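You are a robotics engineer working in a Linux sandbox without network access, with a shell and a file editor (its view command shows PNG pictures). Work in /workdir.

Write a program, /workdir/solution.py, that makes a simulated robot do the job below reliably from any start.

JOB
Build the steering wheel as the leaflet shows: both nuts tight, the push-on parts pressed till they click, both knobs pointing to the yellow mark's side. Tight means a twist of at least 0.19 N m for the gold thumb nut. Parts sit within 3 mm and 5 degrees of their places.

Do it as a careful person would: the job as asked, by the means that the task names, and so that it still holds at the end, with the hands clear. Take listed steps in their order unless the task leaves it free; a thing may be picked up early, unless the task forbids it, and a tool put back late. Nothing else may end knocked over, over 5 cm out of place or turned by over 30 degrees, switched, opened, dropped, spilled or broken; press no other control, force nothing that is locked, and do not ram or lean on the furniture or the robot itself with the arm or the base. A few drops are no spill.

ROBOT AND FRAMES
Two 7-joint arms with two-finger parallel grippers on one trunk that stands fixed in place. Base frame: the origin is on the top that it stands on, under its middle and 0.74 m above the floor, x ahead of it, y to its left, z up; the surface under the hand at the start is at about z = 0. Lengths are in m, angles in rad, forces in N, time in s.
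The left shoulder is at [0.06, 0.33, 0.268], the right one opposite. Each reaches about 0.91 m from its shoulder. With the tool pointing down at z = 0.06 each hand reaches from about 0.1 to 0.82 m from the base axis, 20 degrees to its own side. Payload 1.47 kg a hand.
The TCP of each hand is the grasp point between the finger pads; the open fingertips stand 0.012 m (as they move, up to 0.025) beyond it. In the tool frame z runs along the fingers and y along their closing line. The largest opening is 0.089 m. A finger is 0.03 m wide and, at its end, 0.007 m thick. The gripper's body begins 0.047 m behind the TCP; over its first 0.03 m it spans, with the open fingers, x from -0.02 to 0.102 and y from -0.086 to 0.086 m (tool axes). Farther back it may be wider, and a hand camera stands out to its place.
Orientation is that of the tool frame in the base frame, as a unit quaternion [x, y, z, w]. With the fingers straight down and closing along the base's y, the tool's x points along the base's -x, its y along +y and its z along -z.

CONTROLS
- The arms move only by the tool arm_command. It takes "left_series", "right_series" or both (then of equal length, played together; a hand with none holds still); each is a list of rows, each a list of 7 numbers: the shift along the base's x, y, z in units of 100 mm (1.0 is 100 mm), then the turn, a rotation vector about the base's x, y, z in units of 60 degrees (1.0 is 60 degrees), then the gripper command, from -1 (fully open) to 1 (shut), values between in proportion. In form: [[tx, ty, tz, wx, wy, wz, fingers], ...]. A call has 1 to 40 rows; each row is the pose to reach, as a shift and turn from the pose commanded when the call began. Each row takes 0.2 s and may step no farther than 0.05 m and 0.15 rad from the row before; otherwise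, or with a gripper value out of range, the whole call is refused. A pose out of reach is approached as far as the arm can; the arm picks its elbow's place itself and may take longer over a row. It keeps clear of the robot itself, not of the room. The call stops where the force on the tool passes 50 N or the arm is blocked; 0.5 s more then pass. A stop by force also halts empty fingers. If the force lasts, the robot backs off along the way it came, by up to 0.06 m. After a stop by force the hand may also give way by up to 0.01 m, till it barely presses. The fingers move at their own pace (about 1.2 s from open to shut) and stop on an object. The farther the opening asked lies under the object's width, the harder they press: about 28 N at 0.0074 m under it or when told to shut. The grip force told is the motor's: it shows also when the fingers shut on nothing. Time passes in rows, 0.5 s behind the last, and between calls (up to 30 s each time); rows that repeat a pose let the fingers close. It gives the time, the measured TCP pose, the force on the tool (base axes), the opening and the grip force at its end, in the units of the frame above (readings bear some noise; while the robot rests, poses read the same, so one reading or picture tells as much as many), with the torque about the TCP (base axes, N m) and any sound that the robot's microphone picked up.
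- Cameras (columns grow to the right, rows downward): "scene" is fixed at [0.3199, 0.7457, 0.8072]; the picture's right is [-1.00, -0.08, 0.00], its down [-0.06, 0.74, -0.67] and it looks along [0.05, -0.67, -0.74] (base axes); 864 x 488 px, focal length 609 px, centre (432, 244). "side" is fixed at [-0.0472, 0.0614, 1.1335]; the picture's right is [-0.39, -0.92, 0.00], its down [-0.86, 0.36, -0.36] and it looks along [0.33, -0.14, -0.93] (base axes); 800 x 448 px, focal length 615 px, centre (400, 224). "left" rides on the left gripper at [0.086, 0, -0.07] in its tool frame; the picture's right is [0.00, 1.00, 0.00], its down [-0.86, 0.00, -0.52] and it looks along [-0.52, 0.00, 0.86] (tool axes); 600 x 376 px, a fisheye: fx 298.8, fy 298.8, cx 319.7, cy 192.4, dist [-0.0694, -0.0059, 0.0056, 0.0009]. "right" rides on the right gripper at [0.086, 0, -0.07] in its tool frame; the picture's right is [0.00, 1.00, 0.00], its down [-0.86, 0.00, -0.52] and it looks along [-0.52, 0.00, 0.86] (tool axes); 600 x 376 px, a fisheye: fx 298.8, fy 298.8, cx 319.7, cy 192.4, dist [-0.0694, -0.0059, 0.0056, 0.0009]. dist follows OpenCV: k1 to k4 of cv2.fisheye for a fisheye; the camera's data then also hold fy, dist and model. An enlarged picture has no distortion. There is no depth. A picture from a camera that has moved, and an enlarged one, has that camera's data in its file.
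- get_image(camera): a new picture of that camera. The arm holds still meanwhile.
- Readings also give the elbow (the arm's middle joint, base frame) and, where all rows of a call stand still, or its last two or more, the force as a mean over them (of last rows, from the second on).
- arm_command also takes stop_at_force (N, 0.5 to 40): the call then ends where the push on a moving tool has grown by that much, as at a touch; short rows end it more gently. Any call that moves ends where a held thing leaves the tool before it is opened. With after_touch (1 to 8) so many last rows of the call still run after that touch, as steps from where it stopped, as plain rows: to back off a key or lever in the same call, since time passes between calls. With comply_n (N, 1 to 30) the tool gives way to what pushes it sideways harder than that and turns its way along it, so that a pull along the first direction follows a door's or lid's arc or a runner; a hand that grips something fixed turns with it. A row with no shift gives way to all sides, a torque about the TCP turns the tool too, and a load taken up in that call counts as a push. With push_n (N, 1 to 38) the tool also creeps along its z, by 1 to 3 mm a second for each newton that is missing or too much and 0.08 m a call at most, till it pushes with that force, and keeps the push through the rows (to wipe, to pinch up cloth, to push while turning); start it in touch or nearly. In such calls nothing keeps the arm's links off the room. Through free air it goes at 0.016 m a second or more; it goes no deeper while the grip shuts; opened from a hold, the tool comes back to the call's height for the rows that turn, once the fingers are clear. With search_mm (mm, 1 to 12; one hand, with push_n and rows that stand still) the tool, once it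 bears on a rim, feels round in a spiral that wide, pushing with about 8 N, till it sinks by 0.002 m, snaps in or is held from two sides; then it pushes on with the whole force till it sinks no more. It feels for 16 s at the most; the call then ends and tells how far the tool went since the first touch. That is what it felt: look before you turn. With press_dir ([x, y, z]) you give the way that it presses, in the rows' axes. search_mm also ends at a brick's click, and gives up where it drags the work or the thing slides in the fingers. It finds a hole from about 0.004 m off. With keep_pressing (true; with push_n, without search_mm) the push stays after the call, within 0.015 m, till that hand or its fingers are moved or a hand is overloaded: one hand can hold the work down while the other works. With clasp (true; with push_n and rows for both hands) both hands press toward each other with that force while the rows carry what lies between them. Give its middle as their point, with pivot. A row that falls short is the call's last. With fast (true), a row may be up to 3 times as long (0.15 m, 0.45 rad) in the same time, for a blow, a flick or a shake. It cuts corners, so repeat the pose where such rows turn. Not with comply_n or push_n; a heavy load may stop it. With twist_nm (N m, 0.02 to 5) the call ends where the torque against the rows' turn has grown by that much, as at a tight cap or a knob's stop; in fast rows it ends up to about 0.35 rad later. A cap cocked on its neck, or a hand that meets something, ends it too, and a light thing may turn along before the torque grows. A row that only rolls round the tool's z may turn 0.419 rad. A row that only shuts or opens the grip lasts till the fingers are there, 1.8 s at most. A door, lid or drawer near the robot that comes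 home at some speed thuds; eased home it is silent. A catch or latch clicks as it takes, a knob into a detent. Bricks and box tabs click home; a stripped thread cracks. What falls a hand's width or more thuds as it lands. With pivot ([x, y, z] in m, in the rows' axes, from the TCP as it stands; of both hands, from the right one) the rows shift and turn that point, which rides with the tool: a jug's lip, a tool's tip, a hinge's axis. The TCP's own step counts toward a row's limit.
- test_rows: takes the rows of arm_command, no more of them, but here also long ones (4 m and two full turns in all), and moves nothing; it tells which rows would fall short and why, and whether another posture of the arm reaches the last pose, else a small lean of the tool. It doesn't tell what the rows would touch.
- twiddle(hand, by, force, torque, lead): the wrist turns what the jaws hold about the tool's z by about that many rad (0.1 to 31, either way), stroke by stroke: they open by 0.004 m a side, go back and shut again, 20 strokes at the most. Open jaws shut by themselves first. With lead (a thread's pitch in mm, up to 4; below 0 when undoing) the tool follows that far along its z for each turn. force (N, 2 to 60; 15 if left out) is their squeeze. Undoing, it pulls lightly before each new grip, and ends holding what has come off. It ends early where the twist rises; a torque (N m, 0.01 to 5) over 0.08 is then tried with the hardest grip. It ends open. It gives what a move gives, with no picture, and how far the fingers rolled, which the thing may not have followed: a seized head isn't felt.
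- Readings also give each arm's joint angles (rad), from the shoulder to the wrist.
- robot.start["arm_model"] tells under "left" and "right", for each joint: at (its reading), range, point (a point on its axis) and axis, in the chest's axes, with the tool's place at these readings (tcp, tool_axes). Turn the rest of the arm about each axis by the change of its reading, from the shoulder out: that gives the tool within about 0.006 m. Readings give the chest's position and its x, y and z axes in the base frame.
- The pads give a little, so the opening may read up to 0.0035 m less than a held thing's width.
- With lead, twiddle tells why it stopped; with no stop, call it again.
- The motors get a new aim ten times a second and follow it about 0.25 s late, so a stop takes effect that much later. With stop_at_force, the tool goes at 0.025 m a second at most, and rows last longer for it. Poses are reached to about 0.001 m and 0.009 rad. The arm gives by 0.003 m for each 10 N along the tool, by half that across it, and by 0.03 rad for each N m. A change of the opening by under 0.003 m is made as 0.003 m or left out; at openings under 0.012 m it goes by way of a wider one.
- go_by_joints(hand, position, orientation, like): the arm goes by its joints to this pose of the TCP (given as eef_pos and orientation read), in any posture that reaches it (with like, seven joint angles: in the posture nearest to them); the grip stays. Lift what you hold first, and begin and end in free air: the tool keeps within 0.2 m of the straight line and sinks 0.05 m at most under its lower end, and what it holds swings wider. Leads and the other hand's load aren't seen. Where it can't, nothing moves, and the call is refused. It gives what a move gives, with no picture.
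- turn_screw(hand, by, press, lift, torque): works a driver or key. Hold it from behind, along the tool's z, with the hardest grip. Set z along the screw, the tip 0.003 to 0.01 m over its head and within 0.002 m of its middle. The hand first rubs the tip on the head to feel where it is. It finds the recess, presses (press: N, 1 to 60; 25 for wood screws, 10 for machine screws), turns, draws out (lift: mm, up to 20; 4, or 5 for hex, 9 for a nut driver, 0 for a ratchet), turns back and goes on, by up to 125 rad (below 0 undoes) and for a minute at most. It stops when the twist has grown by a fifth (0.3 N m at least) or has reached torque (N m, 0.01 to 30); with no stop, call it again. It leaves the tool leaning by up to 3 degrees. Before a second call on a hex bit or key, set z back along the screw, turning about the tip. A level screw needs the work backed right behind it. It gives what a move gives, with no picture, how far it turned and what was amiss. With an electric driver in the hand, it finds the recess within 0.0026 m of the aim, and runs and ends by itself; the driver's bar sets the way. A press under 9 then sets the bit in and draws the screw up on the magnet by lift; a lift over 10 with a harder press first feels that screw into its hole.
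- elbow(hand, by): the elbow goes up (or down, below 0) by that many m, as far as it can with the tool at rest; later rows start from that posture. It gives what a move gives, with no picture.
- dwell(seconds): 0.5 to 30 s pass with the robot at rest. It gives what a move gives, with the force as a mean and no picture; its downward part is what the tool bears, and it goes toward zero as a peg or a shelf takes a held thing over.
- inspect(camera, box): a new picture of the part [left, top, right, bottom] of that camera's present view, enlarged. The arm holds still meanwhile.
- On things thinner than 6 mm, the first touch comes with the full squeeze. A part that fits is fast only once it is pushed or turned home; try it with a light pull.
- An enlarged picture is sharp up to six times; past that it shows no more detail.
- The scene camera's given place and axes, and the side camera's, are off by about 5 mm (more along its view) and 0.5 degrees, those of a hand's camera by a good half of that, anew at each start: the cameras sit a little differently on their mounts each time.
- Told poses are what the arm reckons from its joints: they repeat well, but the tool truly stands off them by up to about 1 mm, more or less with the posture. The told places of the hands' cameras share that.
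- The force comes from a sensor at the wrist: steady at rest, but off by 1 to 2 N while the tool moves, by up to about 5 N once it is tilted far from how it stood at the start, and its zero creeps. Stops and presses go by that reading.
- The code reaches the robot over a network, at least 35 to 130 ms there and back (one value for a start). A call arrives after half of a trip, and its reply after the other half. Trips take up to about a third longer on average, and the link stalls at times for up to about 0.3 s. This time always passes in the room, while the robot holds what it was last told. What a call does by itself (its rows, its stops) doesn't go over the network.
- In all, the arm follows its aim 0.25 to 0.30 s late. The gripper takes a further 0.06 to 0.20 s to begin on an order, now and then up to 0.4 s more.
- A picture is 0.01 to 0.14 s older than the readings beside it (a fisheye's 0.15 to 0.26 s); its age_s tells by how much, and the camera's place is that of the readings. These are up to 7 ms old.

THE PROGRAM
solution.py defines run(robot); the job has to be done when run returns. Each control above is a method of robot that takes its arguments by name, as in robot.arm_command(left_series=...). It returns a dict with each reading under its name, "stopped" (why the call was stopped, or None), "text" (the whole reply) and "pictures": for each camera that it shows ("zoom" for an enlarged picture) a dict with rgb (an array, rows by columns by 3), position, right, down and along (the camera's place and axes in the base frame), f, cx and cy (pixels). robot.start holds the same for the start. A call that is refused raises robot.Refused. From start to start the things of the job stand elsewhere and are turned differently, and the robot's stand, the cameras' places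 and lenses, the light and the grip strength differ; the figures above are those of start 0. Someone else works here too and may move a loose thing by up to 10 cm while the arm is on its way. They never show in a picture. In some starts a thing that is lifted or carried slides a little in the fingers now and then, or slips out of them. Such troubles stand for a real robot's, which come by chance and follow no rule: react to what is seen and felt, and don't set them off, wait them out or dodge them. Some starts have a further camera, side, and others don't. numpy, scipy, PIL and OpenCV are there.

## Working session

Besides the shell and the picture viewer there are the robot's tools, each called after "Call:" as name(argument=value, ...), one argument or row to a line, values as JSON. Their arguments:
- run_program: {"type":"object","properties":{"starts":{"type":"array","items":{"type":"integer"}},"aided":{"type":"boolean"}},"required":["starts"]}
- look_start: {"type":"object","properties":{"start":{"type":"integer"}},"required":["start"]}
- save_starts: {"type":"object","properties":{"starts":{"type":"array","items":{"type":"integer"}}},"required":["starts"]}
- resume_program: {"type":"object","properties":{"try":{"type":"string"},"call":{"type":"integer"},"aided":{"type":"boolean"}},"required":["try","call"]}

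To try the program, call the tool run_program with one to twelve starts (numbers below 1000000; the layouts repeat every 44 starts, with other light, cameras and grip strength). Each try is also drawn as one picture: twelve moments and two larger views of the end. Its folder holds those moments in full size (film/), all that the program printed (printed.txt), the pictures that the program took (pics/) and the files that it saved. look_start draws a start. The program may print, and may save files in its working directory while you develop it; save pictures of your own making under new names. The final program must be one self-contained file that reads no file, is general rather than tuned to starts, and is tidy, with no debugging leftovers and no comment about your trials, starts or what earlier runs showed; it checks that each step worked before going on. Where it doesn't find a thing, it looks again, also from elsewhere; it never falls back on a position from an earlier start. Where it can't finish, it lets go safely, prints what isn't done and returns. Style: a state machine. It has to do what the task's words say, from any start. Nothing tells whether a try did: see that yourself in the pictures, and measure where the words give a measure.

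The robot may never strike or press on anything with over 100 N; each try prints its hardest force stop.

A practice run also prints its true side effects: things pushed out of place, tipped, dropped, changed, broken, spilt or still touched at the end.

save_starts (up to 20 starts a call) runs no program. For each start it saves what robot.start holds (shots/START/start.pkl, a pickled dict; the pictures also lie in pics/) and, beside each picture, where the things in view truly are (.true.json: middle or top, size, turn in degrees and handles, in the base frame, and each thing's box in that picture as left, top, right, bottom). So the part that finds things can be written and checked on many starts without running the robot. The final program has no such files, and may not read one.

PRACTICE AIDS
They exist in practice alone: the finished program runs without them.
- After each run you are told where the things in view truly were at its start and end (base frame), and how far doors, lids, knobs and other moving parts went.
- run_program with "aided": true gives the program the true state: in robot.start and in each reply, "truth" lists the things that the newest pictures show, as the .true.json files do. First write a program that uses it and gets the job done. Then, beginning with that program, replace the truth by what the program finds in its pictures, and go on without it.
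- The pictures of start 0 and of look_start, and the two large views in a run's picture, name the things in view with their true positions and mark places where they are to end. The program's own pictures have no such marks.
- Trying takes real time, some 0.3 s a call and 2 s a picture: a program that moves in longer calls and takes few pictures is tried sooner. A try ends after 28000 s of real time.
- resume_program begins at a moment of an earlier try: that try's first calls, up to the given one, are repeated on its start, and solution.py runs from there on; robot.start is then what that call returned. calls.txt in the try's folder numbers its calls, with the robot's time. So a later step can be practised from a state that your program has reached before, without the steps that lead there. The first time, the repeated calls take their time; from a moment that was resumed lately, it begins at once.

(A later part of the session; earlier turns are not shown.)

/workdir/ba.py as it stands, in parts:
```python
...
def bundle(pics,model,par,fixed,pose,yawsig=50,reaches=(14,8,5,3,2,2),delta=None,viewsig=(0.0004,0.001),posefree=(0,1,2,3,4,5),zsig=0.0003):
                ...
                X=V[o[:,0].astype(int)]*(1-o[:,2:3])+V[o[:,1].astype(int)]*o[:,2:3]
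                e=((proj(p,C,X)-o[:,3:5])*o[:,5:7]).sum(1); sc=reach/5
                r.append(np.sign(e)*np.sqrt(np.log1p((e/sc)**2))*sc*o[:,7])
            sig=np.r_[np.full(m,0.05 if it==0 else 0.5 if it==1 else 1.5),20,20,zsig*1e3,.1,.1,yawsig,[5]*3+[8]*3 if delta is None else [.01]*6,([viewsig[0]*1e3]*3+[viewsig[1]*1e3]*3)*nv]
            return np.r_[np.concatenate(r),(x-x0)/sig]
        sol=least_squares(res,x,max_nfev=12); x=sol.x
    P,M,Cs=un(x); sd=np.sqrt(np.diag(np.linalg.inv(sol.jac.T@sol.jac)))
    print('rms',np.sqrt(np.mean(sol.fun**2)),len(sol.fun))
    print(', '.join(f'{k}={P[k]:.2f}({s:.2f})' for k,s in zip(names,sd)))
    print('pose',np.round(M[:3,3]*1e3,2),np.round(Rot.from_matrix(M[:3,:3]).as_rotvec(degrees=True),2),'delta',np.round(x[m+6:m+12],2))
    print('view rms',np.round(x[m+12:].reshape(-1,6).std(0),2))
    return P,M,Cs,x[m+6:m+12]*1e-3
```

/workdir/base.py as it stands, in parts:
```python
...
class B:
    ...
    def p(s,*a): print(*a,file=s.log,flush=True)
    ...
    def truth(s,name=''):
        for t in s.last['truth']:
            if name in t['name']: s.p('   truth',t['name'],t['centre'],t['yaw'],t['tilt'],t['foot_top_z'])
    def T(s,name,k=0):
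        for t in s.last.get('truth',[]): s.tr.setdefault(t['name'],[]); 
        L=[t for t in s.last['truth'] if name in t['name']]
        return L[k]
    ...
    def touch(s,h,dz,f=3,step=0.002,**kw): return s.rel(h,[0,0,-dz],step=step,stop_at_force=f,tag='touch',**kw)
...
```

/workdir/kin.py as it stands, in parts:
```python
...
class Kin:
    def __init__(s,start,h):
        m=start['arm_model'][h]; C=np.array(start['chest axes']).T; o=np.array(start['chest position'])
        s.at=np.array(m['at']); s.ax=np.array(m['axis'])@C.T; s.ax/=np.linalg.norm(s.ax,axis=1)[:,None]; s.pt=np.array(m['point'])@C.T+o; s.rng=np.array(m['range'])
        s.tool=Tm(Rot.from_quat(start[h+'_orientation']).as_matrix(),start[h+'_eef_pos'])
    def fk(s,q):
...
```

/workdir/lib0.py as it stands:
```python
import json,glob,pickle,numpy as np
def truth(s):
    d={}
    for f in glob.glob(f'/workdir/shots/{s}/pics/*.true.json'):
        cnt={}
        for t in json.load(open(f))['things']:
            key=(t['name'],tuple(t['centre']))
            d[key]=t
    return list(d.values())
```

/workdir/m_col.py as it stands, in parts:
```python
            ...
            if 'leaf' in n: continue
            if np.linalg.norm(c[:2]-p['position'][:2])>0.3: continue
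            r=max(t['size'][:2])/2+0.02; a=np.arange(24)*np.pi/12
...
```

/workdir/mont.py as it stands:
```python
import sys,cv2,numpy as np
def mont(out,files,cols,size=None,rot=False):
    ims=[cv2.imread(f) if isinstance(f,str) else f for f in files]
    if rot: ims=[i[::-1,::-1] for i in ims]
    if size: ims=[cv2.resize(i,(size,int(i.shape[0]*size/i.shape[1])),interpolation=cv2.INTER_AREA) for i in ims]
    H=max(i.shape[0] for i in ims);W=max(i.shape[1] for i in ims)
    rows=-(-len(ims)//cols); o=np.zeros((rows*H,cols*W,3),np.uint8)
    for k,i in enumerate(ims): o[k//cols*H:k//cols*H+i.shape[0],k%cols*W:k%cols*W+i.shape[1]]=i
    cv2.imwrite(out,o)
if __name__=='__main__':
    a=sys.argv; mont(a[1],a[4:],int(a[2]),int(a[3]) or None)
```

View /workdir/v/a.png

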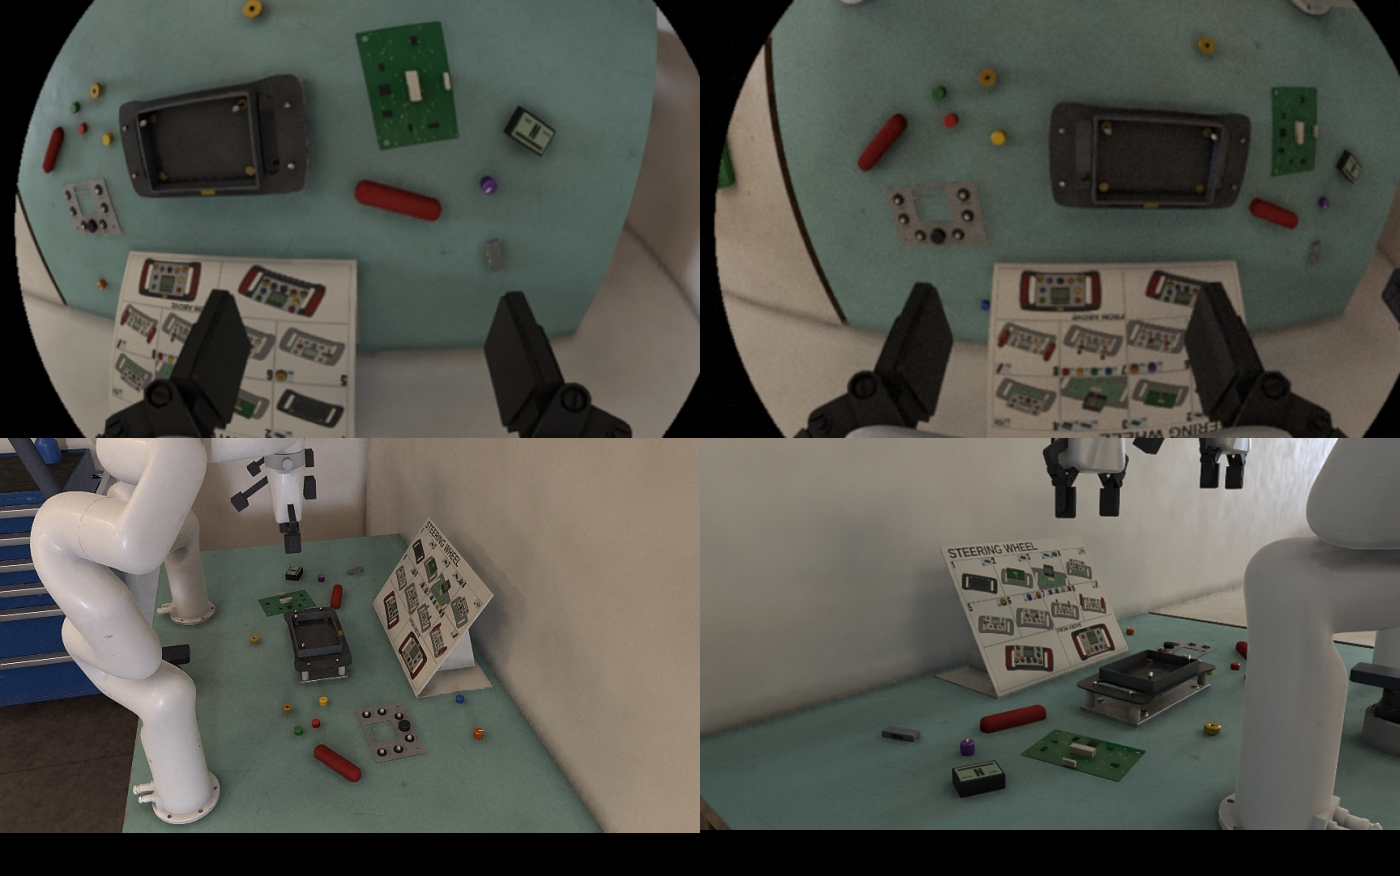

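```bash
mkdir -p /workdir/src && cd /workdir && cat > src/10_geometry.py <<'E'
"""Builds the steering wheel of the leaflet with two arms, their hand cameras and their sense of touch.

The job is a state machine (class Job). For each part, in the leaflet's order, it finds the part, plans a grasp,
picks it, carries it over its place, lines it up by sight, sets it in by touch, fastens it and checks the result.
Lengths are in m and angles in rad; the tables of shapes are in mm. A pose is a 4 x 4 matrix in the base frame.
"""
import itertools
from dataclasses import dataclass, field, replace

import cv2
import numpy as np
from scipy.spatial.transform import Rotation

MM = 0.001
DEG = np.pi / 180
X, Y, Z = np.eye(3)
DOWN = np.diag([-1.0, 1.0, -1.0])


# ---------------------------------------------------------------- geometry

def rot(vector):
    return cv2.Rodrigues(np.array(vector, float))[0]


def rotvec(matrix):
    return Rotation.from_matrix(matrix).as_rotvec()


def make_pose(place=(0, 0, 0), axes=np.eye(3)):
    pose = np.eye(4)
    pose[:3, :3], pose[:3, 3] = axes, place
    return pose


def moved(pose, shift=(0, 0, 0), turn=(0, 0, 0)):
    """The pose shifted along the base axes and turned about its own origin."""
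    return make_pose(pose[:3, 3] + shift, rot(turn) @ pose[:3, :3])


def at_height(pose, z):
    return moved(pose, Z * (z - pose[2, 3]))


def apply(pose, points):
    return np.asarray(points, float) @ pose[:3, :3].T + pose[:3, 3]


def inverse(pose):
    return make_pose(-pose[:3, 3] @ pose[:3, :3], pose[:3, :3].T)


def between(first, last, share):
    return moved(first, share * (last - first)[:3, 3], share * rotvec(last[:3, :3] @ first[:3, :3].T))


def tool_axes(yaw, lean=0.0):
    """The tool pointing down, leaning about its closing line (above 0 the camera rises), then turned by yaw."""
    return rot(Z * yaw) @ rot(Y * lean) @ DOWN


def tool_angles(pose):
    yaw = np.arctan2(-pose[0, 1], pose[1, 1])
    along = rot(Z * -yaw) @ pose[:3, 2]
    return yaw, np.arctan2(-along[0], -along[2])


def heading(vector):
    return np.arctan2(vector[1], vector[0])


def wrap(angle, period=2 * np.pi):
    return (angle + period / 2) % period - period / 2


def norm(vectors):
    return np.linalg.norm(vectors, axis=-1)


def apart(first, second):
    """The level distance between two poses."""
    return norm((first - second)[:2, 3])


E
cat > src/30_vision.py <<'E'
# ---------------------------------------------------------------- vision

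# How the inside of an outline differs from its surroundings, as weights on the logarithms of red, green and blue.
LOOKS = {
    'light': (1, 1, 1), 'dark': (-1, -1, -1), 'any': (0, 0, 0), 'grey': (7, -7, 0), 'paper': (6, -4, 0),
    'carbon': (2, -4, -1), 'red': (3, -1.5, -1.5), 'orange': (3, -1, -2), 'yellow': (2, 1, -3),
    'green': (-2.5, 5, -2.5), 'plain': (2.5, -5, 2.5), 'blue': (-3, -1, 4), 'purple': (1, -4, 3), 'pale': (0, 3, 0),
}
HUES = {'red': -4, 'orange': -40, 'yellow': -78, 'green': -137, 'blue': 127, 'purple': 60}
TABLE_TINT = np.array([-0.17, 0.0, -0.03])


def logs(rgb):
    return np.log(np.maximum(rgb, 0) + 12)


def sample(image, pixels):
    flat = pixels.reshape(-1, pixels.shape[-2], 2).astype(np.float32)
    values = cv2.remap(image, flat, None, cv2.INTER_LINEAR, borderMode=cv2.BORDER_REPLICATE)
    return values.reshape(pixels.shape[:-1] + image.shape[2:])


class View:
    """A picture with its camera. Blockers are bodies known to stand in the line of sight."""

    def __init__(self, picture, shift=0.0, blockers=()):
        u, _, v = np.linalg.svd(np.array([picture['right'], picture['down'], picture['along']], float))
        self.axes, self.eye = u @ v, np.array(picture['position'], float) + shift
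        self.focal = np.array([picture['f'], picture.get('fy', picture['f'])])
        self.middle = np.array([picture['cx'], picture['cy']]) - 0.5
        self.bend = picture['dist'] if picture.get('model') == 'fisheye' else None
        self.rgb = cv2.GaussianBlur(np.asarray(picture['rgb'], np.float32), (0, 0), 0.8)
        self.size = np.array(self.rgb.shape[1::-1])
        self.blockers = list(blockers)

    def project(self, points):
        local = (points - self.eye) @ self.axes.T
        if self.bend is None:
            return self.middle + self.focal * local[..., :2] / np.maximum(local[..., 2:], 1e-3)
        off_axis = np.hypot(local[..., :1], local[..., 1:2]) + 1e-9
        angle = np.arctan2(off_axis, local[..., 2:])
        bent = angle * np.polyval([*self.bend[::-1], 1], np.minimum(angle, 1.3) ** 2)
        return self.middle + self.focal * local[..., :2] * bent / off_axis

    def shows(self, pixels, border=4):
        inside = ((pixels > border) & (pixels < self.size - border - 1)).all(-1)
        return inside if self.bend is None else inside & (norm((pixels - self.middle) / self.focal) < 0.96)

    def scale(self, point):
        """Pixels per metre at the point."""
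        reach = point - self.eye
        return self.focal[0] / max(norm(reach) if self.bend is not None else reach @ self.axes[2], 0.02)

    def hidden(self, points, bodies=()):
        """Which of the points lie behind or inside a blocker or one of the given bodies."""
        covered = np.zeros(len(points), bool)
        for body in [*self.blockers, *bodies]:
            covered |= body.cuts(self.eye, points).any(1)
        return covered


@dataclass
class Edges:
    points: np.ndarray
    normals: np.ndarray
    looks: np.ndarray
    weights: np.ndarray
    share: float


def outline(view, body, others=(), spacing=5.0, most=120):
    """Points on the outlines of the body's solids that the view should show, with their outward normals in it."""
    eye = apply(inverse(body.pose), view.eye)
    scale = view.scale(body.pose[:3, 3])
    rows = []
    for index, solid in enumerate(body.model.solids):
        sight = eye - solid.centre
        if solid.look is None or (solid.facing and solid.facing * sight[2] < 0.2 * norm(sight)):
            continue
        corners = apply(body.pose, solid.corners)
        pixels = view.project(corners)
        start = cv2.convexHull(pixels.astype(np.float32), returnPoints=False)[:, 0]
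        end = np.roll(start, -1)
        lengths = norm(pixels[end] - pixels[start]) + 1e-6
        run = np.cumsum(lengths)
        count = int(np.clip(run[-1] / spacing, 8, most))
        along = (np.arange(count) + 0.5) * run[-1] / count
        side = np.searchsorted(run, along)
        share = 1 - (run[side] - along) / lengths[side]
        direction = corners[end[side]] - corners[start[side]]
        extra = [*LOOKS[solid.look], solid.weight * run[-1] / count / scale, index]
        rows.append(np.hstack([corners[start[side]] + share[:, None] * direction, direction, np.tile(extra, (count, 1))]))
    rows = np.vstack(rows)
    points, pixels = rows[:, :3], view.project(rows[:, :3])
    tangents = view.project(points + 1e-3 * rows[:, 3:6]) - pixels
    normals = tangents[:, ::-1] * (1, -1) / (norm(tangents)[:, None] + 1e-12)
    own = body.cuts(view.eye, points)
    own[np.arange(len(rows)), rows[:, 10].astype(int)] = False
    free = ~own.any(1)
    seen = free & view.shows(pixels) & ~view.hidden(points, others)
    share = rows[seen, 9].sum() / max(rows[free, 9].sum(), 1e-9)
    return Edges(points[seen], normals[seen], rows[seen, 6:9], rows[seen, 9], share)


def contrast(drop, looks):
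    """How well a step in the logarithms of the colour, from outside to inside, is of the expected kind."""
    return np.where(looks.any(-1), (drop * looks).sum(-1), 2 * norm(drop) - 0.1)


def scan(view, body, reach, step, yaws, others=()):
    """The best pose of the body on a level grid of shifts and turns, with its score."""
    offsets = np.arange(-round(reach / step), round(reach / step) + 1) * step
    shifts = np.array([(x, y, 0) for x in offsets for y in offsets if np.hypot(x, y) <= reach + step / 2])
    width = max(0.8 * step * view.scale(body.pose[:3, 3]), 1.5)
    image = logs(cv2.GaussianBlur(view.rgb, (0, 0), width / 3))
    best = (-np.inf, body.pose)
    for yaw in yaws:
        turned = body.at(moved(body.pose, turn=Z * yaw))
        edges = outline(view, turned, others, max(2 * width, 4), 40)
        if len(edges.points) < 5:
            continue
        pixels = view.project(edges.points + shifts[:, None])
        drop = sample(image, pixels - width * edges.normals) - sample(image, pixels + width * edges.normals)
        scores = (np.tanh(contrast(drop, edges.looks)) * view.shows(pixels)) @ edges.weights
        if scores.max() > best[0]:
            best = (scores.max(), moved(turned.pose, shifts[scores.argmax()]))
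    return body.at(best[1])


def trace(view, edges, reach):
    """For each outline point the offset in pixels of the likeliest edge along its normal, and that edge's contrast."""
    steps = np.arange(-np.ceil(reach) - 2.5, np.ceil(reach) + 2.6, 0.5)
    colours = sample(view.rgb, view.project(edges.points)[:, None] + steps[:, None] * edges.normals[:, None])
    levels = logs(colours)
    kind = contrast(levels[:, :-8] - levels[:, 8:], edges.looks[:, None])[:, 1:-1]
    sharp = norm(colours[:, 2:-6] - colours[:, 6:-2])
    before, here, after = sharp[:, :-2], sharp[:, 1:-1], sharp[:, 2:]
    steps = steps[5:-5]
    merit = np.tanh(np.maximum(kind, 0) / 1.5) * ((here >= before) & (here > after)) * np.exp(-(steps / reach) ** 2 / 2)
    pick = np.arange(len(merit)), merit.argmax(1)
    fraction = (before - after)[pick] / np.minimum(2 * (before - 2 * here + after)[pick], -1e-6)
    return steps[pick[1]] + 0.5 * np.clip(fraction, -0.5, 0.5), np.where(merit[pick] > 0, kind[pick], 0)


@dataclass
class Match:
    """A body laid over a picture: the share of its outline in sight, and how much of that the picture bears out."""
    body: 'Body'
    share: float = 0.0
    support: float = 0.0
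    evidence: float = 0.0


def fit(view, body, spread, reach, others=()):
    """Draws the body's outline onto the picture's edges. Spread: the doubt in its shift and its turn, by base axis."""
    doubt, change = np.maximum(spread, 1e-6), np.zeros(6)
    scale = view.scale(body.pose[:3, 3])
    finest = max(0.7 * MM * scale, 1.6)
    for radius in np.geomspace(max(reach * scale, finest), finest, 5).tolist() + [finest]:
        edges = outline(view, body, others)
        if len(edges.points) < 8:
            return Match(body)
        offsets, strengths = trace(view, edges, radius)
        pixels, levers = view.project(edges.points), edges.points - body.pose[:3, 3]
        slopes = np.stack([((view.project(edges.points + 1e-4 * axis) - pixels) * edges.normals).sum(1) / 1e-4
                           for axis in np.eye(3)], 1)
        slopes = np.hstack([slopes, np.cross(levers, slopes)])
        trust = np.clip(strengths - 0.2, 0, 1) * edges.weights / (3 * MM) / (radius / 3) ** 2
        update = np.zeros(6)
        for softness in (1.0, 0.6, 0.35, 0.35):
            weights = trust / (1 + ((offsets - slopes @ update) / (softness * radius)) ** 2) ** 2
            update = np.linalg.solve(slopes.T * weights @ slopes + np.diag(doubt ** -2),
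                                     slopes.T @ (weights * offsets) - change / doubt ** 2)
        change += update
        body = body.at(moved(body.pose, update[:3], update[3:]))
    borne = np.clip(strengths / 0.3 - 0.7, 0, 1) * np.clip(2 - 2.5 * abs(offsets - slopes @ update) / finest, 0, 1)
    return Match(body, edges.share, borne @ edges.weights / edges.weights.sum(), (2 * borne - 1) @ edges.weights)


E
cat > src/20_models.py <<'E'
# ---------------------------------------------------------------- shapes

class Solid:
    """A convex piece of a model, given by its corners in mm. With a look, its outline is sought in pictures;
    with a facing it is a flat mark, seen from above (1) or from below (-1) only."""

    def __init__(self, look, corners, radius=0.0, facing=0, weight=1.0):
        self.look, self.facing, self.weight, self.radius = look, facing, weight, radius * MM
        self.corners = np.unique(np.round(corners, 3), axis=0) * MM
        low, high = self.corners.min(0), self.corners.max(0)
        self.centre, self.half = (low + high) / 2, (high - low) / 2


def ring(x, y, length, width, z, radius):
    arc = np.linspace(0, np.pi / 2, 9 if radius > 3 else 4)
    quarter = np.c_[length / 2 + radius * (np.cos(arc) - 1), width / 2 + radius * (np.sin(arc) - 1)]
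    flat = np.vstack([quarter * signs for signs in itertools.product((1, -1), repeat=2)]) + (x, y)
    return np.c_[flat, np.full(len(flat), z)]


def block(look, x, y, length, width, foot, top, radius=0.0, bevel=0.0, **more):
    rings = [ring(x, y, length, width, foot, radius), ring(x, y, length, width, top - bevel, radius),
             ring(x, y, length - 2 * bevel, width - 2 * bevel, top, max(radius - bevel, 0))]
    return Solid(look, np.vstack(rings), radius, **more)


def drum(look, x, y, radius, foot, top, **more):
    return block(look, x, y, 2 * radius, 2 * radius, foot, top, radius, **more)


def mark(look, x, y, length, width, z, radius=0.0, facing=1, **more):
    return block(look, x, y, length, width, z, z, radius, facing=facing, **more)


def spot(look, x, y, radius, z, **more):
    return mark(look, x, y, 2 * radius, 2 * radius, z, radius, **more)


class Model:
    def __init__(self, *solids):
        self.solids = solids
        self.centres = np.array([solid.centre for solid in solids])
        self.halves = np.array([solid.half for solid in solids])
        self.radii = np.array([solid.radius for solid in solids])
        self.corners = np.vstack([solid.corners for solid in solids])
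        self.span = norm(self.corners[:, :2]).max()


@dataclass(frozen=True)
class Body:
    """A model at a pose."""
    model: Model
    pose: np.ndarray

    def at(self, pose):
        return replace(self, pose=pose)

    def distance(self, points):
        """The signed distance from each point to the nearest solid."""
        model = self.model
        outside = abs(apply(inverse(self.pose), points)[..., None, :] - model.centres) - model.halves
        x, y = outside[..., 0] + model.radii, outside[..., 1] + model.radii
        level = np.hypot(np.maximum(x, 0), np.maximum(y, 0)) + np.minimum(np.maximum(x, y), 0) - model.radii
        z = outside[..., 2]
        return (np.hypot(np.maximum(level, 0), np.maximum(z, 0)) + np.minimum(np.maximum(level, z), 0)).min(-1)

    def cuts(self, eye, points):
        """For each point and solid, whether the line of sight passes through the solid's box."""
        local = inverse(self.pose)
        start = apply(local, eye)
        rays = (apply(local, points) - start)[:, None] + 1e-12
        halves = self.model.halves - 0.4 * MM - 0.1 * np.outer(self.model.radii, (1, 1, 0))
        middle, half = (self.model.centres - start) / rays, halves / abs(rays)
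        enter, leave = (middle - half).max(-1), (middle + half).min(-1)
        return (enter < leave) & (enter < 1) & (leave > 0)


E
cat > dev.py <<'E'
import sys,glob,pickle,json,numpy as np,cv2
np.set_printoptions(suppress=True,linewidth=200,precision=2)
import types
S=types.ModuleType('sol'); sys.modules['sol']=S
exec(compile(''.join(open(f).read() for f in sorted(glob.glob('/workdir/src/[1-8]*.py'))),'sol','exec'),S.__dict__)
globals().update({k:v for k,v in S.__dict__.items() if not k.startswith('__')})
from mont import mont
from lib0 import truth
def load(f): return pickle.load(open(f,'rb'))
def toolpose(p):
    h=p['hand']; st=p['state']; return make_pose(st[h+'_eef_pos'],Rotation.from_quat(st[h+'_orientation']).as_matrix())
def draw(view,bodies,others=(),k=1.5,crop=None,text=None):
    im=cv2.resize((255*(view.rgb[...,::-1].clip(0,255)/255)**.65).astype(np.uint8),None,fx=k,fy=k,interpolation=cv2.INTER_CUBIC)
    for b in bodies:
        e=outline(view,b,[o for o in others if o is not b])
        if not len(e.points): continue
        fin=max(0.7*MM*view.scale(b.pose[:3,3]),1.6); o,st=trace(view,e,fin)
        for x,oo,ss in zip(view.project(e.points),o,st): cv2.circle(im,tuple(int(v) for v in ((x+.5)*k-.5)*16),12,(0,255,0) if abs(oo)<0.6*fin and ss>0.36 else (0,0,255),-1,cv2.LINE_AA,4)
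    if crop:
        c=view.project(bodies[0].pose[:3,3])*k; r=int(crop*view.scale(bodies[0].pose[:3,3])*k); im=cv2.resize(cv2.getRectSubPix(im,(2*r,2*r),(float(c[0]),float(c[1]))),(450,450))
    if text: cv2.putText(im,text,(4,16),0,0.5,(0,255,255),1,cv2.LINE_AA)
    return im
def bundle(views,make,par,pose,fixed=(),shifts=None,reaches=(3,2,1.2,.8,.7,.7),viewsig=.4,posesig=(20,20,.01,.01,.01,50),others=None,dsig=3):
    """joint fit of model dimensions, pose, a shared camera offset (shifts = tool axes per view) and per-view offsets"""
    from scipy.optimize import least_squares
    names=[k for k in par if k not in fixed]; m=len(names); nv=len(views); x=np.r_[[par[k] for k in names],np.zeros(9+3*nv)]; x0=x.copy()
    def un(x):
        P=dict(par); P.update(zip(names,x[:m])); M=moved(pose,x[m:m+3]*MM,x[m+3:m+6]*MM)
        return make(type('o',(),P)),P,[moved(M,-(x[m+9+3*v:m+12+3*v]+(shifts[v]@x[m+6:m+9] if shifts else 0))*MM) for v in range(nv)],M
    for it,reach in enumerate(reaches):
        mod,P,Ms,M=un(x); rows=[]
        alt=[]
        for j in range(m):
            y=x.copy(); y[j]+=0.2; alt.append(un(y)[0])
        A=[];b=[];w=[]
        for v,(vw,Mv) in enumerate(zip(views,Ms)):
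            sc=vw.scale(Mv[:3,3]); rad=max(reach*MM*sc,1.6)
            for si,so in enumerate(mod.solids):
                if so.look is None: continue
                one=Model(*[s if k==si else __import__('copy').copy(s) for k,s in enumerate(mod.solids)])
                for k,s in enumerate(one.solids):
                    if k!=si: s.look=None
                try: e=outline(vw,Body(one,Mv),others[v] if others else (),4)
                except ValueError: continue
                if not len(e.points): continue
                o,st=trace(vw,e,rad); px=vw.project(e.points)
                sl=np.stack([((vw.project(e.points+1e-4*a)-px)*e.normals).sum(1)/1e-4 for a in np.eye(3)],1)*MM
                def sup(md): return (e.normals@vw.project(apply(Mv,md.solids[si].corners)).T).max(1)
                s0=sup(mod); J=np.zeros((len(o),len(x)))
                for j in range(m): J[:,j]=(sup(alt[j])-s0)/0.2
                J[:,m:m+3]=sl; J[:,m+3:m+6]=np.cross(e.points-Mv[:3,3],sl); J[:,m+9+3*v:m+12+3*v]=-sl
                if shifts: J[:,m+6:m+9]=-sl@shifts[v]
                A.append(J/rad); b.append(o/rad); w.append(np.clip(st-.2,0,1)*e.weights/(3*MM)*9)
        A=np.vstack(A); b=np.concatenate(b); w=np.concatenate(w)
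        sig=np.r_[np.full(m,.01 if it==0 else 2),posesig,[dsig]*3,[viewsig]*3*nv]; u=np.zeros(len(x))
        for soft in(1,.6,.35,.35):
            ww=w/(1+((b-A@u)/soft)**2)**2; H=A.T*ww@A+np.diag(sig**-2.); u=np.linalg.solve(H,A.T@(ww*b)-(x-x0)/sig**2)
        x=x+u
    mod,P,Ms,M=un(x); sd=np.sqrt(np.diag(np.linalg.inv(H)))
    print(', '.join(f'{k}={P[k]:.2f}({s:.2f})' for k,s in zip(names,sd)))
    print('  pose',M[:3,3]*1e3,rotvec(M[:3,:3])/DEG,'delta',x[m+6:m+9],'view sd',x[m+9:].reshape(-1,3).std(0))
    return mod,Ms,x[m+6:m+9]*MM
E
cat > c_wheel.py <<'E'
from dev import *
OUT=[(0,72.5),(60,72),(100,70),(118,67),(126,61),(130,49),(132.5,22),(133,0),(132.5,-25),(131,-45),(128,-58),(122,-65),(112,-67.5),(102,-67.5)]
def wheel(g):
    o=np.array([(s*getattr(g,f'x{k}'),getattr(g,f'y{k}'),z) for k in range(len(OUT)) for s in(1,-1) for z in(g.z0,g.z1)])
    return Model(Solid('carbon',o,20),block(None,0,-66,196,10,38,48),mark('yellow',0,g.my,g.ml,g.mw,46.2),
      *[spot('yellow',s*66,y,g.hr,50) for s in(1,-1) for y in(g.hy,-40)],
      *[spot('light',s*g.px,y,g.pr,g.pz) for s in(1,-1) for y in(g.py1,g.py2)],
      *[drum(None,s*g.px,y,3,46,53) for s in(1,-1) for y in(35,-35)],
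      mark('light',0,0,g.rl,g.rw,g.rz,4),mark('dark',0,0,g.il,g.iw,g.rz,1),
      *[block(None,s*79.5,0,3,112,46,66) for s in(1,-1)],*[block(None,0,s*54.5,162,3,46,66) for s in(1,-1)],
      *[drum(None,s*66,-40,3,50,74) for s in(1,-1)],*[spot('light',s*66,-40,g.sr,g.sz) for s in(1,-1)])
par=dict(z0=42,z1=46,my=65,ml=20,mw=12,hr=5.5,hy=40,px=117.5,py1=35,py2=-35,pr=2.8,pz=53.5,rl=162,rw=112,il=156,iw=106,rz=66,sr=2.7,sz=74.5)
for k,(x,y) in enumerate(OUT): par[f'x{k}']=x; par[f'y{k}']=y
ps=[load(f'runs/007_start0/wheel{i}.pkl') for i in range(8)]+[load(f'runs/008_start0/wc{i}{k}.pkl') for i in range(4) for k in range(4)]
print(set(p['hand'] for p in ps), {k:v for k,v in ps[0].items() if k not in('rgb','state')})
dl=load('delta_l.pkl'); C=np.array([[0,1,0],[-0.855,0,-0.5185],[-0.5185,0,0.855]])
vs=[View(p) for p in ps]; sh=[toolpose(p)[:3,:3] for p in ps]
fx=['x0','x1','x2','x12','x13']+[f'y{k}' for k in(5,6,7,8,9)]
mod,Ms,d=bundle(vs,wheel,par,make_pose([0.3793,-0.0701,0],rot(Z*-90*DEG)),fx,sh,reaches=(6,4,3,2,1.2,.8,.7,.7),posesig=(20,20,.01,.01,.01,50))
mont('v/a.png',[draw(vs[i],[Body(mod,Ms[i])]) for i in(0,2,8,13,18,23)],3,640)
E
time python c_wheel.py
```

```text
{'right'} {'position': array([ 0.38, -0.07,  0.3 ]), 'right': array([-0.01,  1.  , -0.  ]), 'down': array([0.98, 0.01, 0.19]), 'along': array([ 0.19, -0.  , -0.98]), 'f': 307.2, 'cx': 301.6, 'cy': 318.7, 'age_s': 0.205, 'hand': 'right'}
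z0=45.24(0.20), z1=46.15(0.06), my=65.13(0.06), ml=20.05(0.11), mw=12.15(0.11), hr=5.56(0.01), hy=40.09(0.03), px=117.96(0.05), py1=35.02(0.04), py2=-35.03(0.04), pr=3.00(0.01), pz=52.72(0.06), rl=161.88(0.04), rw=111.96(0.04), il=156.02(0.04), iw=106.09(0.03), rz=65.80(0.04), sr=3.05(0.05), sz=69.33(0.11), y0=72.50(2.00), y1=73.98(0.03), y2=72.90(0.03), x3=119.03(1.68), y3=70.36(0.23), x4=131.15(0.13), y4=63.14(0.69), x5=130.00(2.00), x6=132.50(2.00), x7=136.37(0.10), x8=132.50(2.00), x9=131.00(2.00), x10=128.00(2.00), y10=-58.00(2.00), x11=130.71(0.10), y11=-65.00(2.00), y12=-69.03(0.05), y13=-67.50(2.00)
  pose [379.81 -69.99  -0.  ] [ -0.    -0.   -89.85] delta [ 1.57 -2.47 -1.89] view sd [0.45 0.52 0.69]
real	0m5.359s
user	0m5.944s
sys	0m0.260s
```

View /workdir/v/a.png

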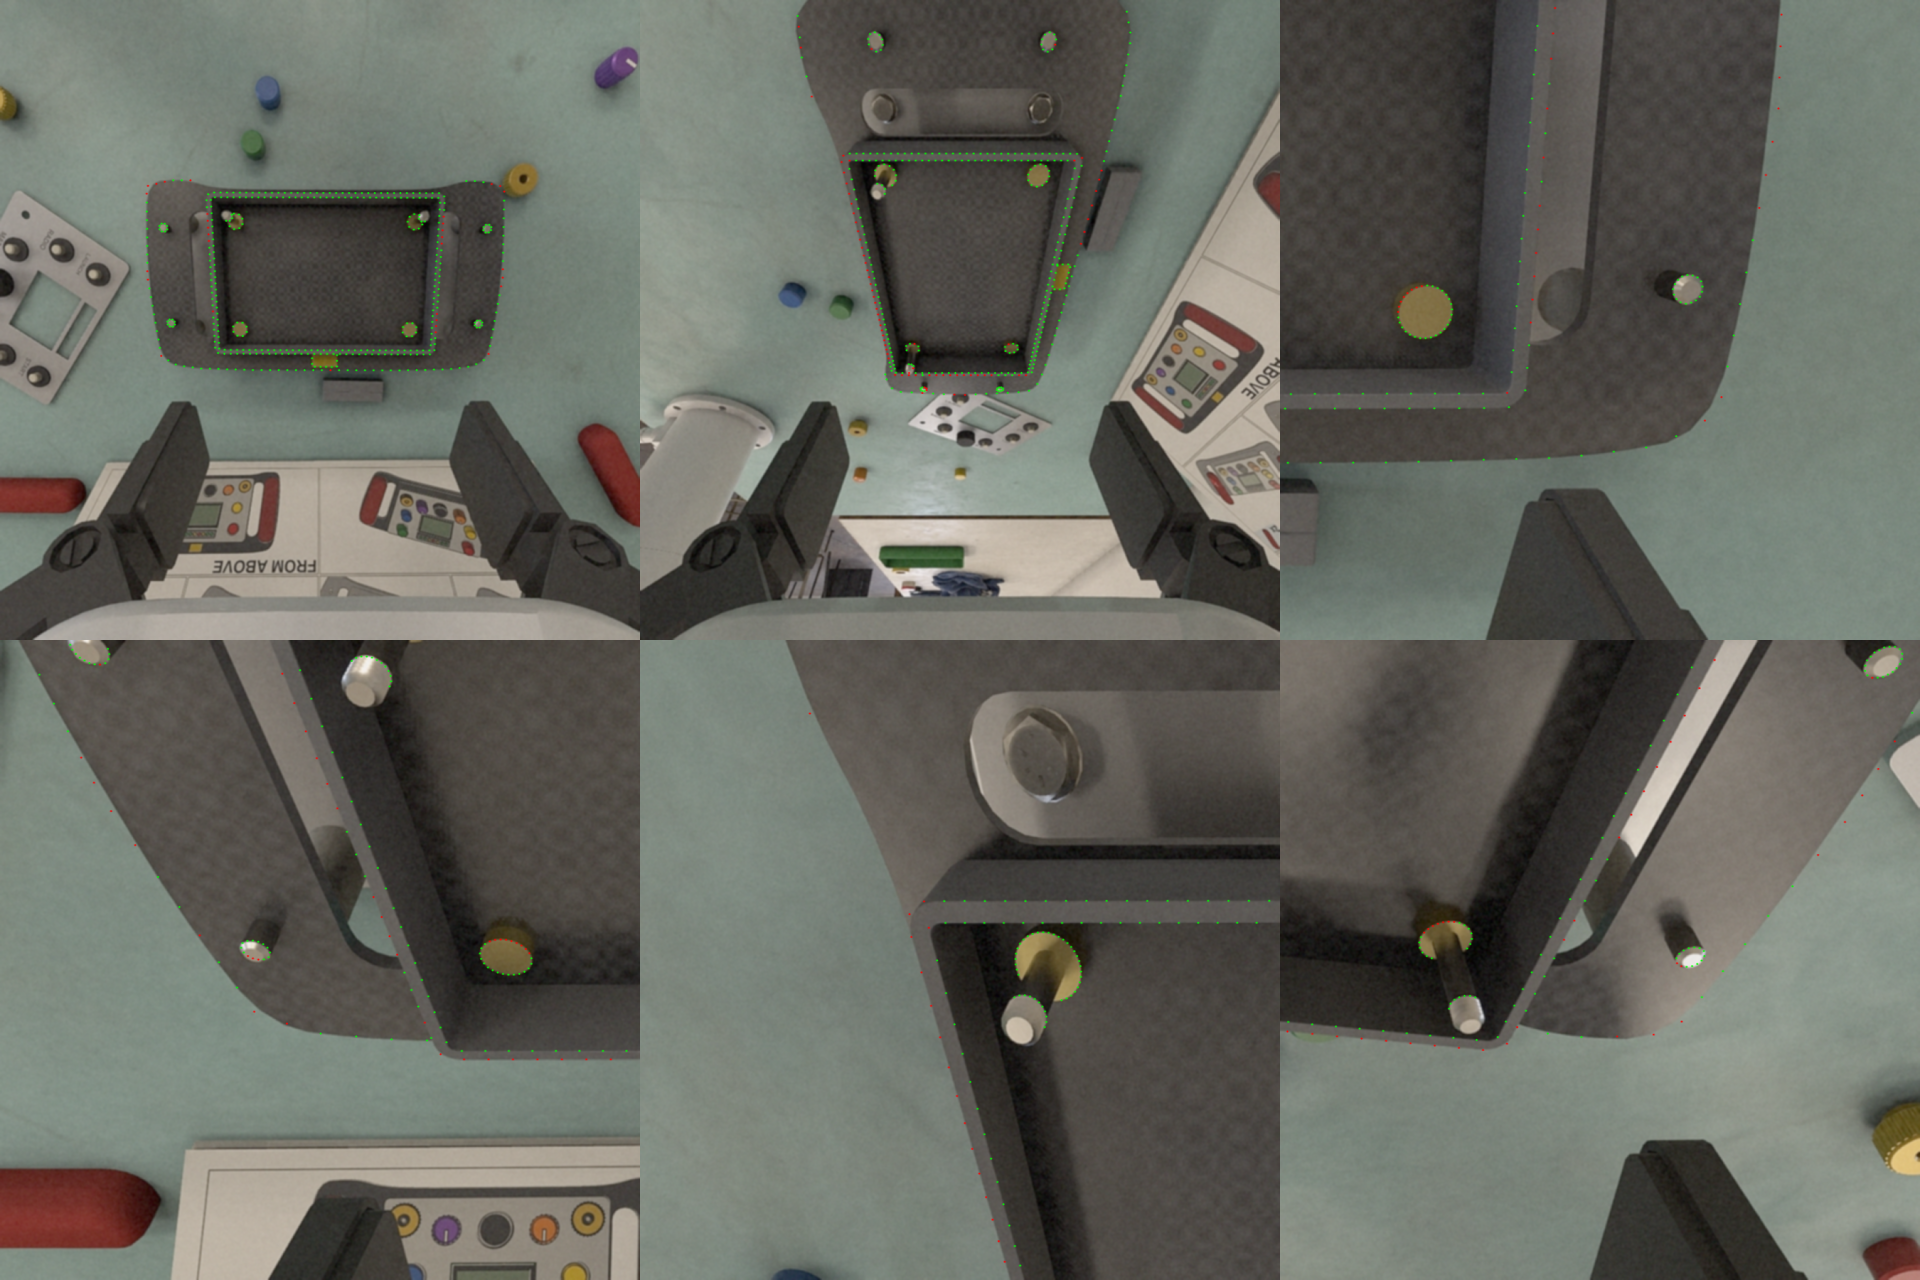

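```bash
cd /workdir && cat >> c_wheel.py <<'E'
from scipy.interpolate import splprep,splev
O=np.array([(0,74),(30,74),(60,73.3),(90,72),(110,69.5),(121,66),(127,59),(130,49),(132.5,22),(133,0),(132.5,-25),(131,-45),(128,-58),(122,-65),(112,-67.5),(102,-67.5),(90,-65.5),(75,-63),(40,-62),(0,-62)],float)
for it in range(3):
    t=np.gradient(O,axis=0); n=np.c_[-t[:,1],t[:,0]]; n/=norm(n)[:,None]; n[0]=0,1; n[-1]=0,-1; far=[[] for _ in O]; near=[]
    for vw,M in zip(vs,Ms):
        for s in(1,-1):
            P=apply(M,np.c_[O*(s,1),np.full(len(O),46)]*MM); N=np.c_[n*(s,1),0*n[:,0]]@M[:3,:3].T; T=np.cross(N,Z)
            px=vw.project(P); tt=vw.project(P+T*1e-4)-px; nn=tt[:,::-1]*(1,-1)/norm(tt)[:,None]; k=((vw.project(P+N*MM)-px)*nn).sum(1); nn*=np.sign(k)[:,None]; k=abs(k)
            o,st=trace(vw,Edges(P,nn,np.tile(LOOKS['carbon'],(len(P),1)),None,1),(3,2,2)[it]*MM*vw.scale(M[:3,3]))
            ok=vw.shows(px,12)&(st>.8)&~Body(Model(*mod.solids[2:]),M).cuts(vw.eye,P).any(1); f=((vw.eye-P)*N).sum(1)
            for j in np.where(ok)[0]:
                if f[j]<0: far[j].append(o[j]/k[j])
                elif f[j]>0.04: near.append(o[j]/(((vw.project(P[j]-Z*MM)-px[j])*nn[j]).sum()))
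    O=O+n*np.array([np.median(f) if f else 0 for f in far])[:,None]
print([tuple(float(v) for v in np.round(o,1)) for o in O],[len(f) for f in far],np.median(near),len(near))
E
python c_wheel.py | tail -1; cat > c_parts.py <<'E'
from dev import *
out=[]
def go(files,make,par,pose,fixed=(),d=None,crop=None,show=(1,2),**kw):
    ps=[load(f) for f in files]; vs=[View(p,toolpose(p)[:3,:3]@D[p['hand']]) for p in ps]; print('==',files[0],ps[0]['hand'])
    mod=make(type('o',(),par)); b=scan(vs[0],Body(mod,pose),0.006,0.001,np.arange(-2,3)*DEG)
    mod,Ms,_=bundle(vs,make,par,b.pose,fixed,reaches=(3,2,1.5,1,.8,.7,.7),**kw)
    out.extend(draw(vs[i],[Body(mod,Ms[i])],crop=crop or mod.span*1.4) for i in show)
D=dict(right=np.array([1.5,-2.6,-1])*MM,left=np.array([-.3,1.1,-1.9])*MM)
F=lambda n,r='008',k=3:[f'runs/{r}_start0/{n}{i}.pkl' for i in range(k)]
P=lambda x,y,a=0:make_pose((x,y,0),rot(Z*a*DEG))
go(F('cap'),lambda g:Model(drum('yellow',0,0,g.r,0,g.h,bevel=g.b)),dict(r=9.5,h=13,b=1.2),P(.375,-.485),crop=.02)
go(F('nut'),lambda g:Model(drum('yellow',0,0,g.r,0,g.h,bevel=g.b),spot('dark',0,0,g.rh,g.h)),dict(r=11.4,h=15,b=1,rh=3.3),P(.24,-.334),crop=.02)
go(F('knob'),lambda g:Model(drum('orange',0,0,g.r,0,g.h,bevel=g.b),mark('pale',0,g.y,g.w,g.l,g.h)),dict(r=10,h=18,b=1.5,y=4.2,w=2.3,l=8.5),P(.209,-.484,-69),crop=.02)
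go(F('disp'),lambda g:Model(block('dark',0,0,g.L,g.W,0,g.h,1,g.b),mark('light',0,g.sy,g.sl,g.sw,g.h),mark('dark',0,g.by,g.bl,g.bw,g.h),mark('dark',0,g.ny,g.nl,g.nw,g.h)),dict(L=58,W=42,h=20,b=.5,sy=0,sl=52.4,sw=34.3,by=11.6,bl=47,bw=5.6,ny=-3,nl=10,nw=18),P(.185,.231,9))
def grip(g):
    return Model(Solid('red',np.vstack([ring(0,0,getattr(g,f'w{k}'),getattr(g,f'l{k}'),z,min(getattr(g,f'r{k}'),getattr(g,f'w{k}')/2)) for k,z in enumerate((0,5,10,15,18,20))])))
par={}
for k,(w,l,r) in enumerate([(26,113,12),(29,116,13),(29,116,13),(25,112,11),(18,106,8),(6,96,2.5)]): par.update({f'w{k}':w,f'l{k}':l,f'r{k}':r})
go(F('grip'),grip,par,P(.57,.22,123),show=(0,1,2))
def board(g): return Model(block('green',0,0,g.L,g.W,0,g.t,2),block('plain',0,g.y1,g.l1,g.w1,g.t,g.h1),block('plain',0,g.y2,g.l2,g.w2,g.t,g.h2),
   *[block('plain',*[getattr(g,f'{c}{k}c') for c in 'xylw'],g.t,g.hc) for k in range(6)],*[spot('any',s*66,-40,g.rh,g.t) for s in(1,-1)])
par=dict(L=150,W=100,t=2,y1=4,l1=36,w1=12,h1=12,y2=44,l2=20,w2=5,h2=10,hc=3.5,rh=3.5)
for k,c in enumerate([(-54,14,12,8),(54,20,6,14),(52,-8,10,5),(-28,-28,10,6),(0,-30,14,14),(30,-32,8,12)]): par.update({f'{n}{k}c':v for n,v in zip('xylw',c)})
T={t['name']:t for t in (lambda T:T if isinstance(T,list) else T.values())(truth(0))}
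t=T['green circuit board']; go(F('board','007',6),board,par,P(*t['centre'][:2],t['yaw']),show=(0,2,4))
def face(g):
    S=[(s*x,y) for s in(1,-1) for x,y in((58,36),(58,0),(35,-33))]
    return Model(block('any',0,0,g.L,g.W,0,g.t,5),*[drum('dark',x,y,g.rc,g.t,g.hc) for x,y in S],*[drum('light',x,y,g.rs,g.hc,g.hs,bevel=g.bs) for x,y in S],drum('dark',0,-33,g.rb,g.t,g.hb),
      mark('any',0,g.wy,g.wl,g.ww,g.t),mark('any',0,g.sy,g.sl,g.sw,g.t),*[spot('any',s*66,-40,g.rh,g.t) for s in(1,-1)])
t=T['aluminium face plate']; go(F('face','007',6),face,dict(L=162,W=112,t=2,rc=10.5,hc=4,rs=4,hs=11,bs=.8,rb=13,hb=16,wy=12,wl=60,ww=44,sy=44,sl=58,sw=13,rh=3.55),P(*t['centre'][:2],t['yaw']),show=(0,2))
mont('v/a.png',out,4)
E
python c_parts.py
```

```text
[(0.0, 74.1), (30.0, 74.1), (60.0, 74.0), (90.1, 73.4), (110.4, 71.8), (122.8, 68.9), (130.0, 60.6), (132.5, 49.4), (134.7, 22.1), (134.9, -0.0), (134.4, -25.1), (132.8, -45.2), (130.3, -59.0), (123.4, -67.4), (112.2, -69.1), (101.9, -68.8), (89.9, -66.0), (74.9, -63.8), (40.0, -62.9), (0.0, -62.9)] [12, 11, 14, 17, 19, 23, 22, 22, 25, 25, 23, 18, 17, 22, 16, 17, 15, 14, 11, 10] 0.8743574485524197 12
== runs/008_start0/cap0.pkl right
r=9.56(0.04), h=13.03(0.40), b=1.43(0.50)
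  pose [ 376.41 -486.99   -0.  ] [-0.   -0.   -1.46] delta [0. 0. 0.] view sd [0.64 0.11 0.52]
== runs/008_start0/nut0.pkl right
r=12.14(0.06), h=13.70(0.49), b=0.27(0.20), rh=3.36(0.06)
  pose [ 241.69 -335.16   -0.  ] [-0.   -0.    1.03] delta [0. 0. 0.] view sd [0.24 0.05 0.17]
== runs/008_start0/knob0.pkl right
r=10.35(0.06), h=17.48(0.25), b=2.23(0.22), y=4.27(0.14), w=2.30(0.11), l=8.57(0.22)
  pose [ 210.13 -484.68   -0.  ] [  0.     0.   -69.85] delta [0. 0. 0.] view sd [0.56 0.42 0.11]
== runs/008_start0/disp0.pkl left
L=58.07(0.11), W=41.99(0.09), h=20.43(0.07), b=0.93(0.08), sy=-0.00(0.04), sl=52.29(0.10), sw=34.21(0.07), by=11.61(0.05), bl=47.08(0.18), bw=5.56(0.06), ny=-3.70(0.07), nl=10.21(0.10), nw=20.70(0.14)
  pose [186.09 231.39   0.  ] [ 0.   -0.    8.78] delta [0. 0. 0.] view sd [0.24 0.68 0.6 ]
== runs/008_start0/grip0.pkl left
w0=26.42(0.25), l0=114.07(0.34), r0=12.11(0.30), w1=28.56(0.41), l1=118.01(0.28), r1=14.12(0.59), w2=28.92(0.07), l2=115.22(0.47), r2=12.31(0.83), w3=27.51(0.21), l3=114.45(0.22), r3=11.14(0.28), w4=18.00(2.00), l4=106.00(2.00), r4=8.00(2.00), w5=6.00(2.00), l5=96.00(2.00), r5=2.50(2.00)
  pose [570.36 220.68   0.  ] [ -0.    -0.   122.83] delta [0. 0. 0.] view sd [0.38 0.19 0.2 ]
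== runs/007_start0/board0.pkl left
L=149.91(0.08), W=99.92(0.06), t=1.97(0.09), y1=4.10(0.03), l1=35.72(0.09), w1=11.77(0.05), h1=11.56(0.10), y2=44.12(0.04), l2=19.60(0.12), w2=4.70(0.07), h2=9.58(0.15), hc=3.27(0.09), rh=3.61(0.04), x0c=-53.98(0.05), y0c=14.05(0.04), l0c=12.19(0.09), w0c=8.12(0.08), x1c=53.98(0.05), y1c=20.07(0.06), l1c=6.20(0.08), w1c=14.13(0.11), x2c=52.01(0.07), y2c=-7.89(0.05), l2c=10.17(0.13), w2c=5.13(0.10), x3c=-27.99(0.06), y3c=-27.97(0.05), l3c=10.16(0.11), w3c=6.23(0.09), x4c=0.02(0.04), y4c=-30.00(0.05), l4c=14.20(0.07), w4c=14.27(0.09), x5c=30.02(0.05), y5c=-32.01(0.06), l5c=8.12(0.08), w5c=12.20(0.11)
  pose [412.76 313.64   0.  ] [ 0.   -0.   71.76] delta [0. 0. 0.] view sd [0.82 0.46 0.39]
== runs/007_start0/face0.pkl right
L=161.70(0.04), W=111.73(0.03), t=2.32(0.12), rc=10.50(0.01), hc=4.35(0.12), rs=4.01(0.02), hs=10.79(1.17), bs=1.48(1.18), rb=12.99(0.02), hb=13.37(0.14), wy=11.91(0.02), wl=60.13(0.04), ww=43.92(0.04), sy=43.90(0.02), sl=58.03(0.08), sw=12.92(0.04), rh=3.58(0.03)
  pose [ 404.49 -336.56    0.  ] [ -0.    -0.   -35.37] delta [0. 0. 0.] view sd [0.41 0.24 0.26]
```

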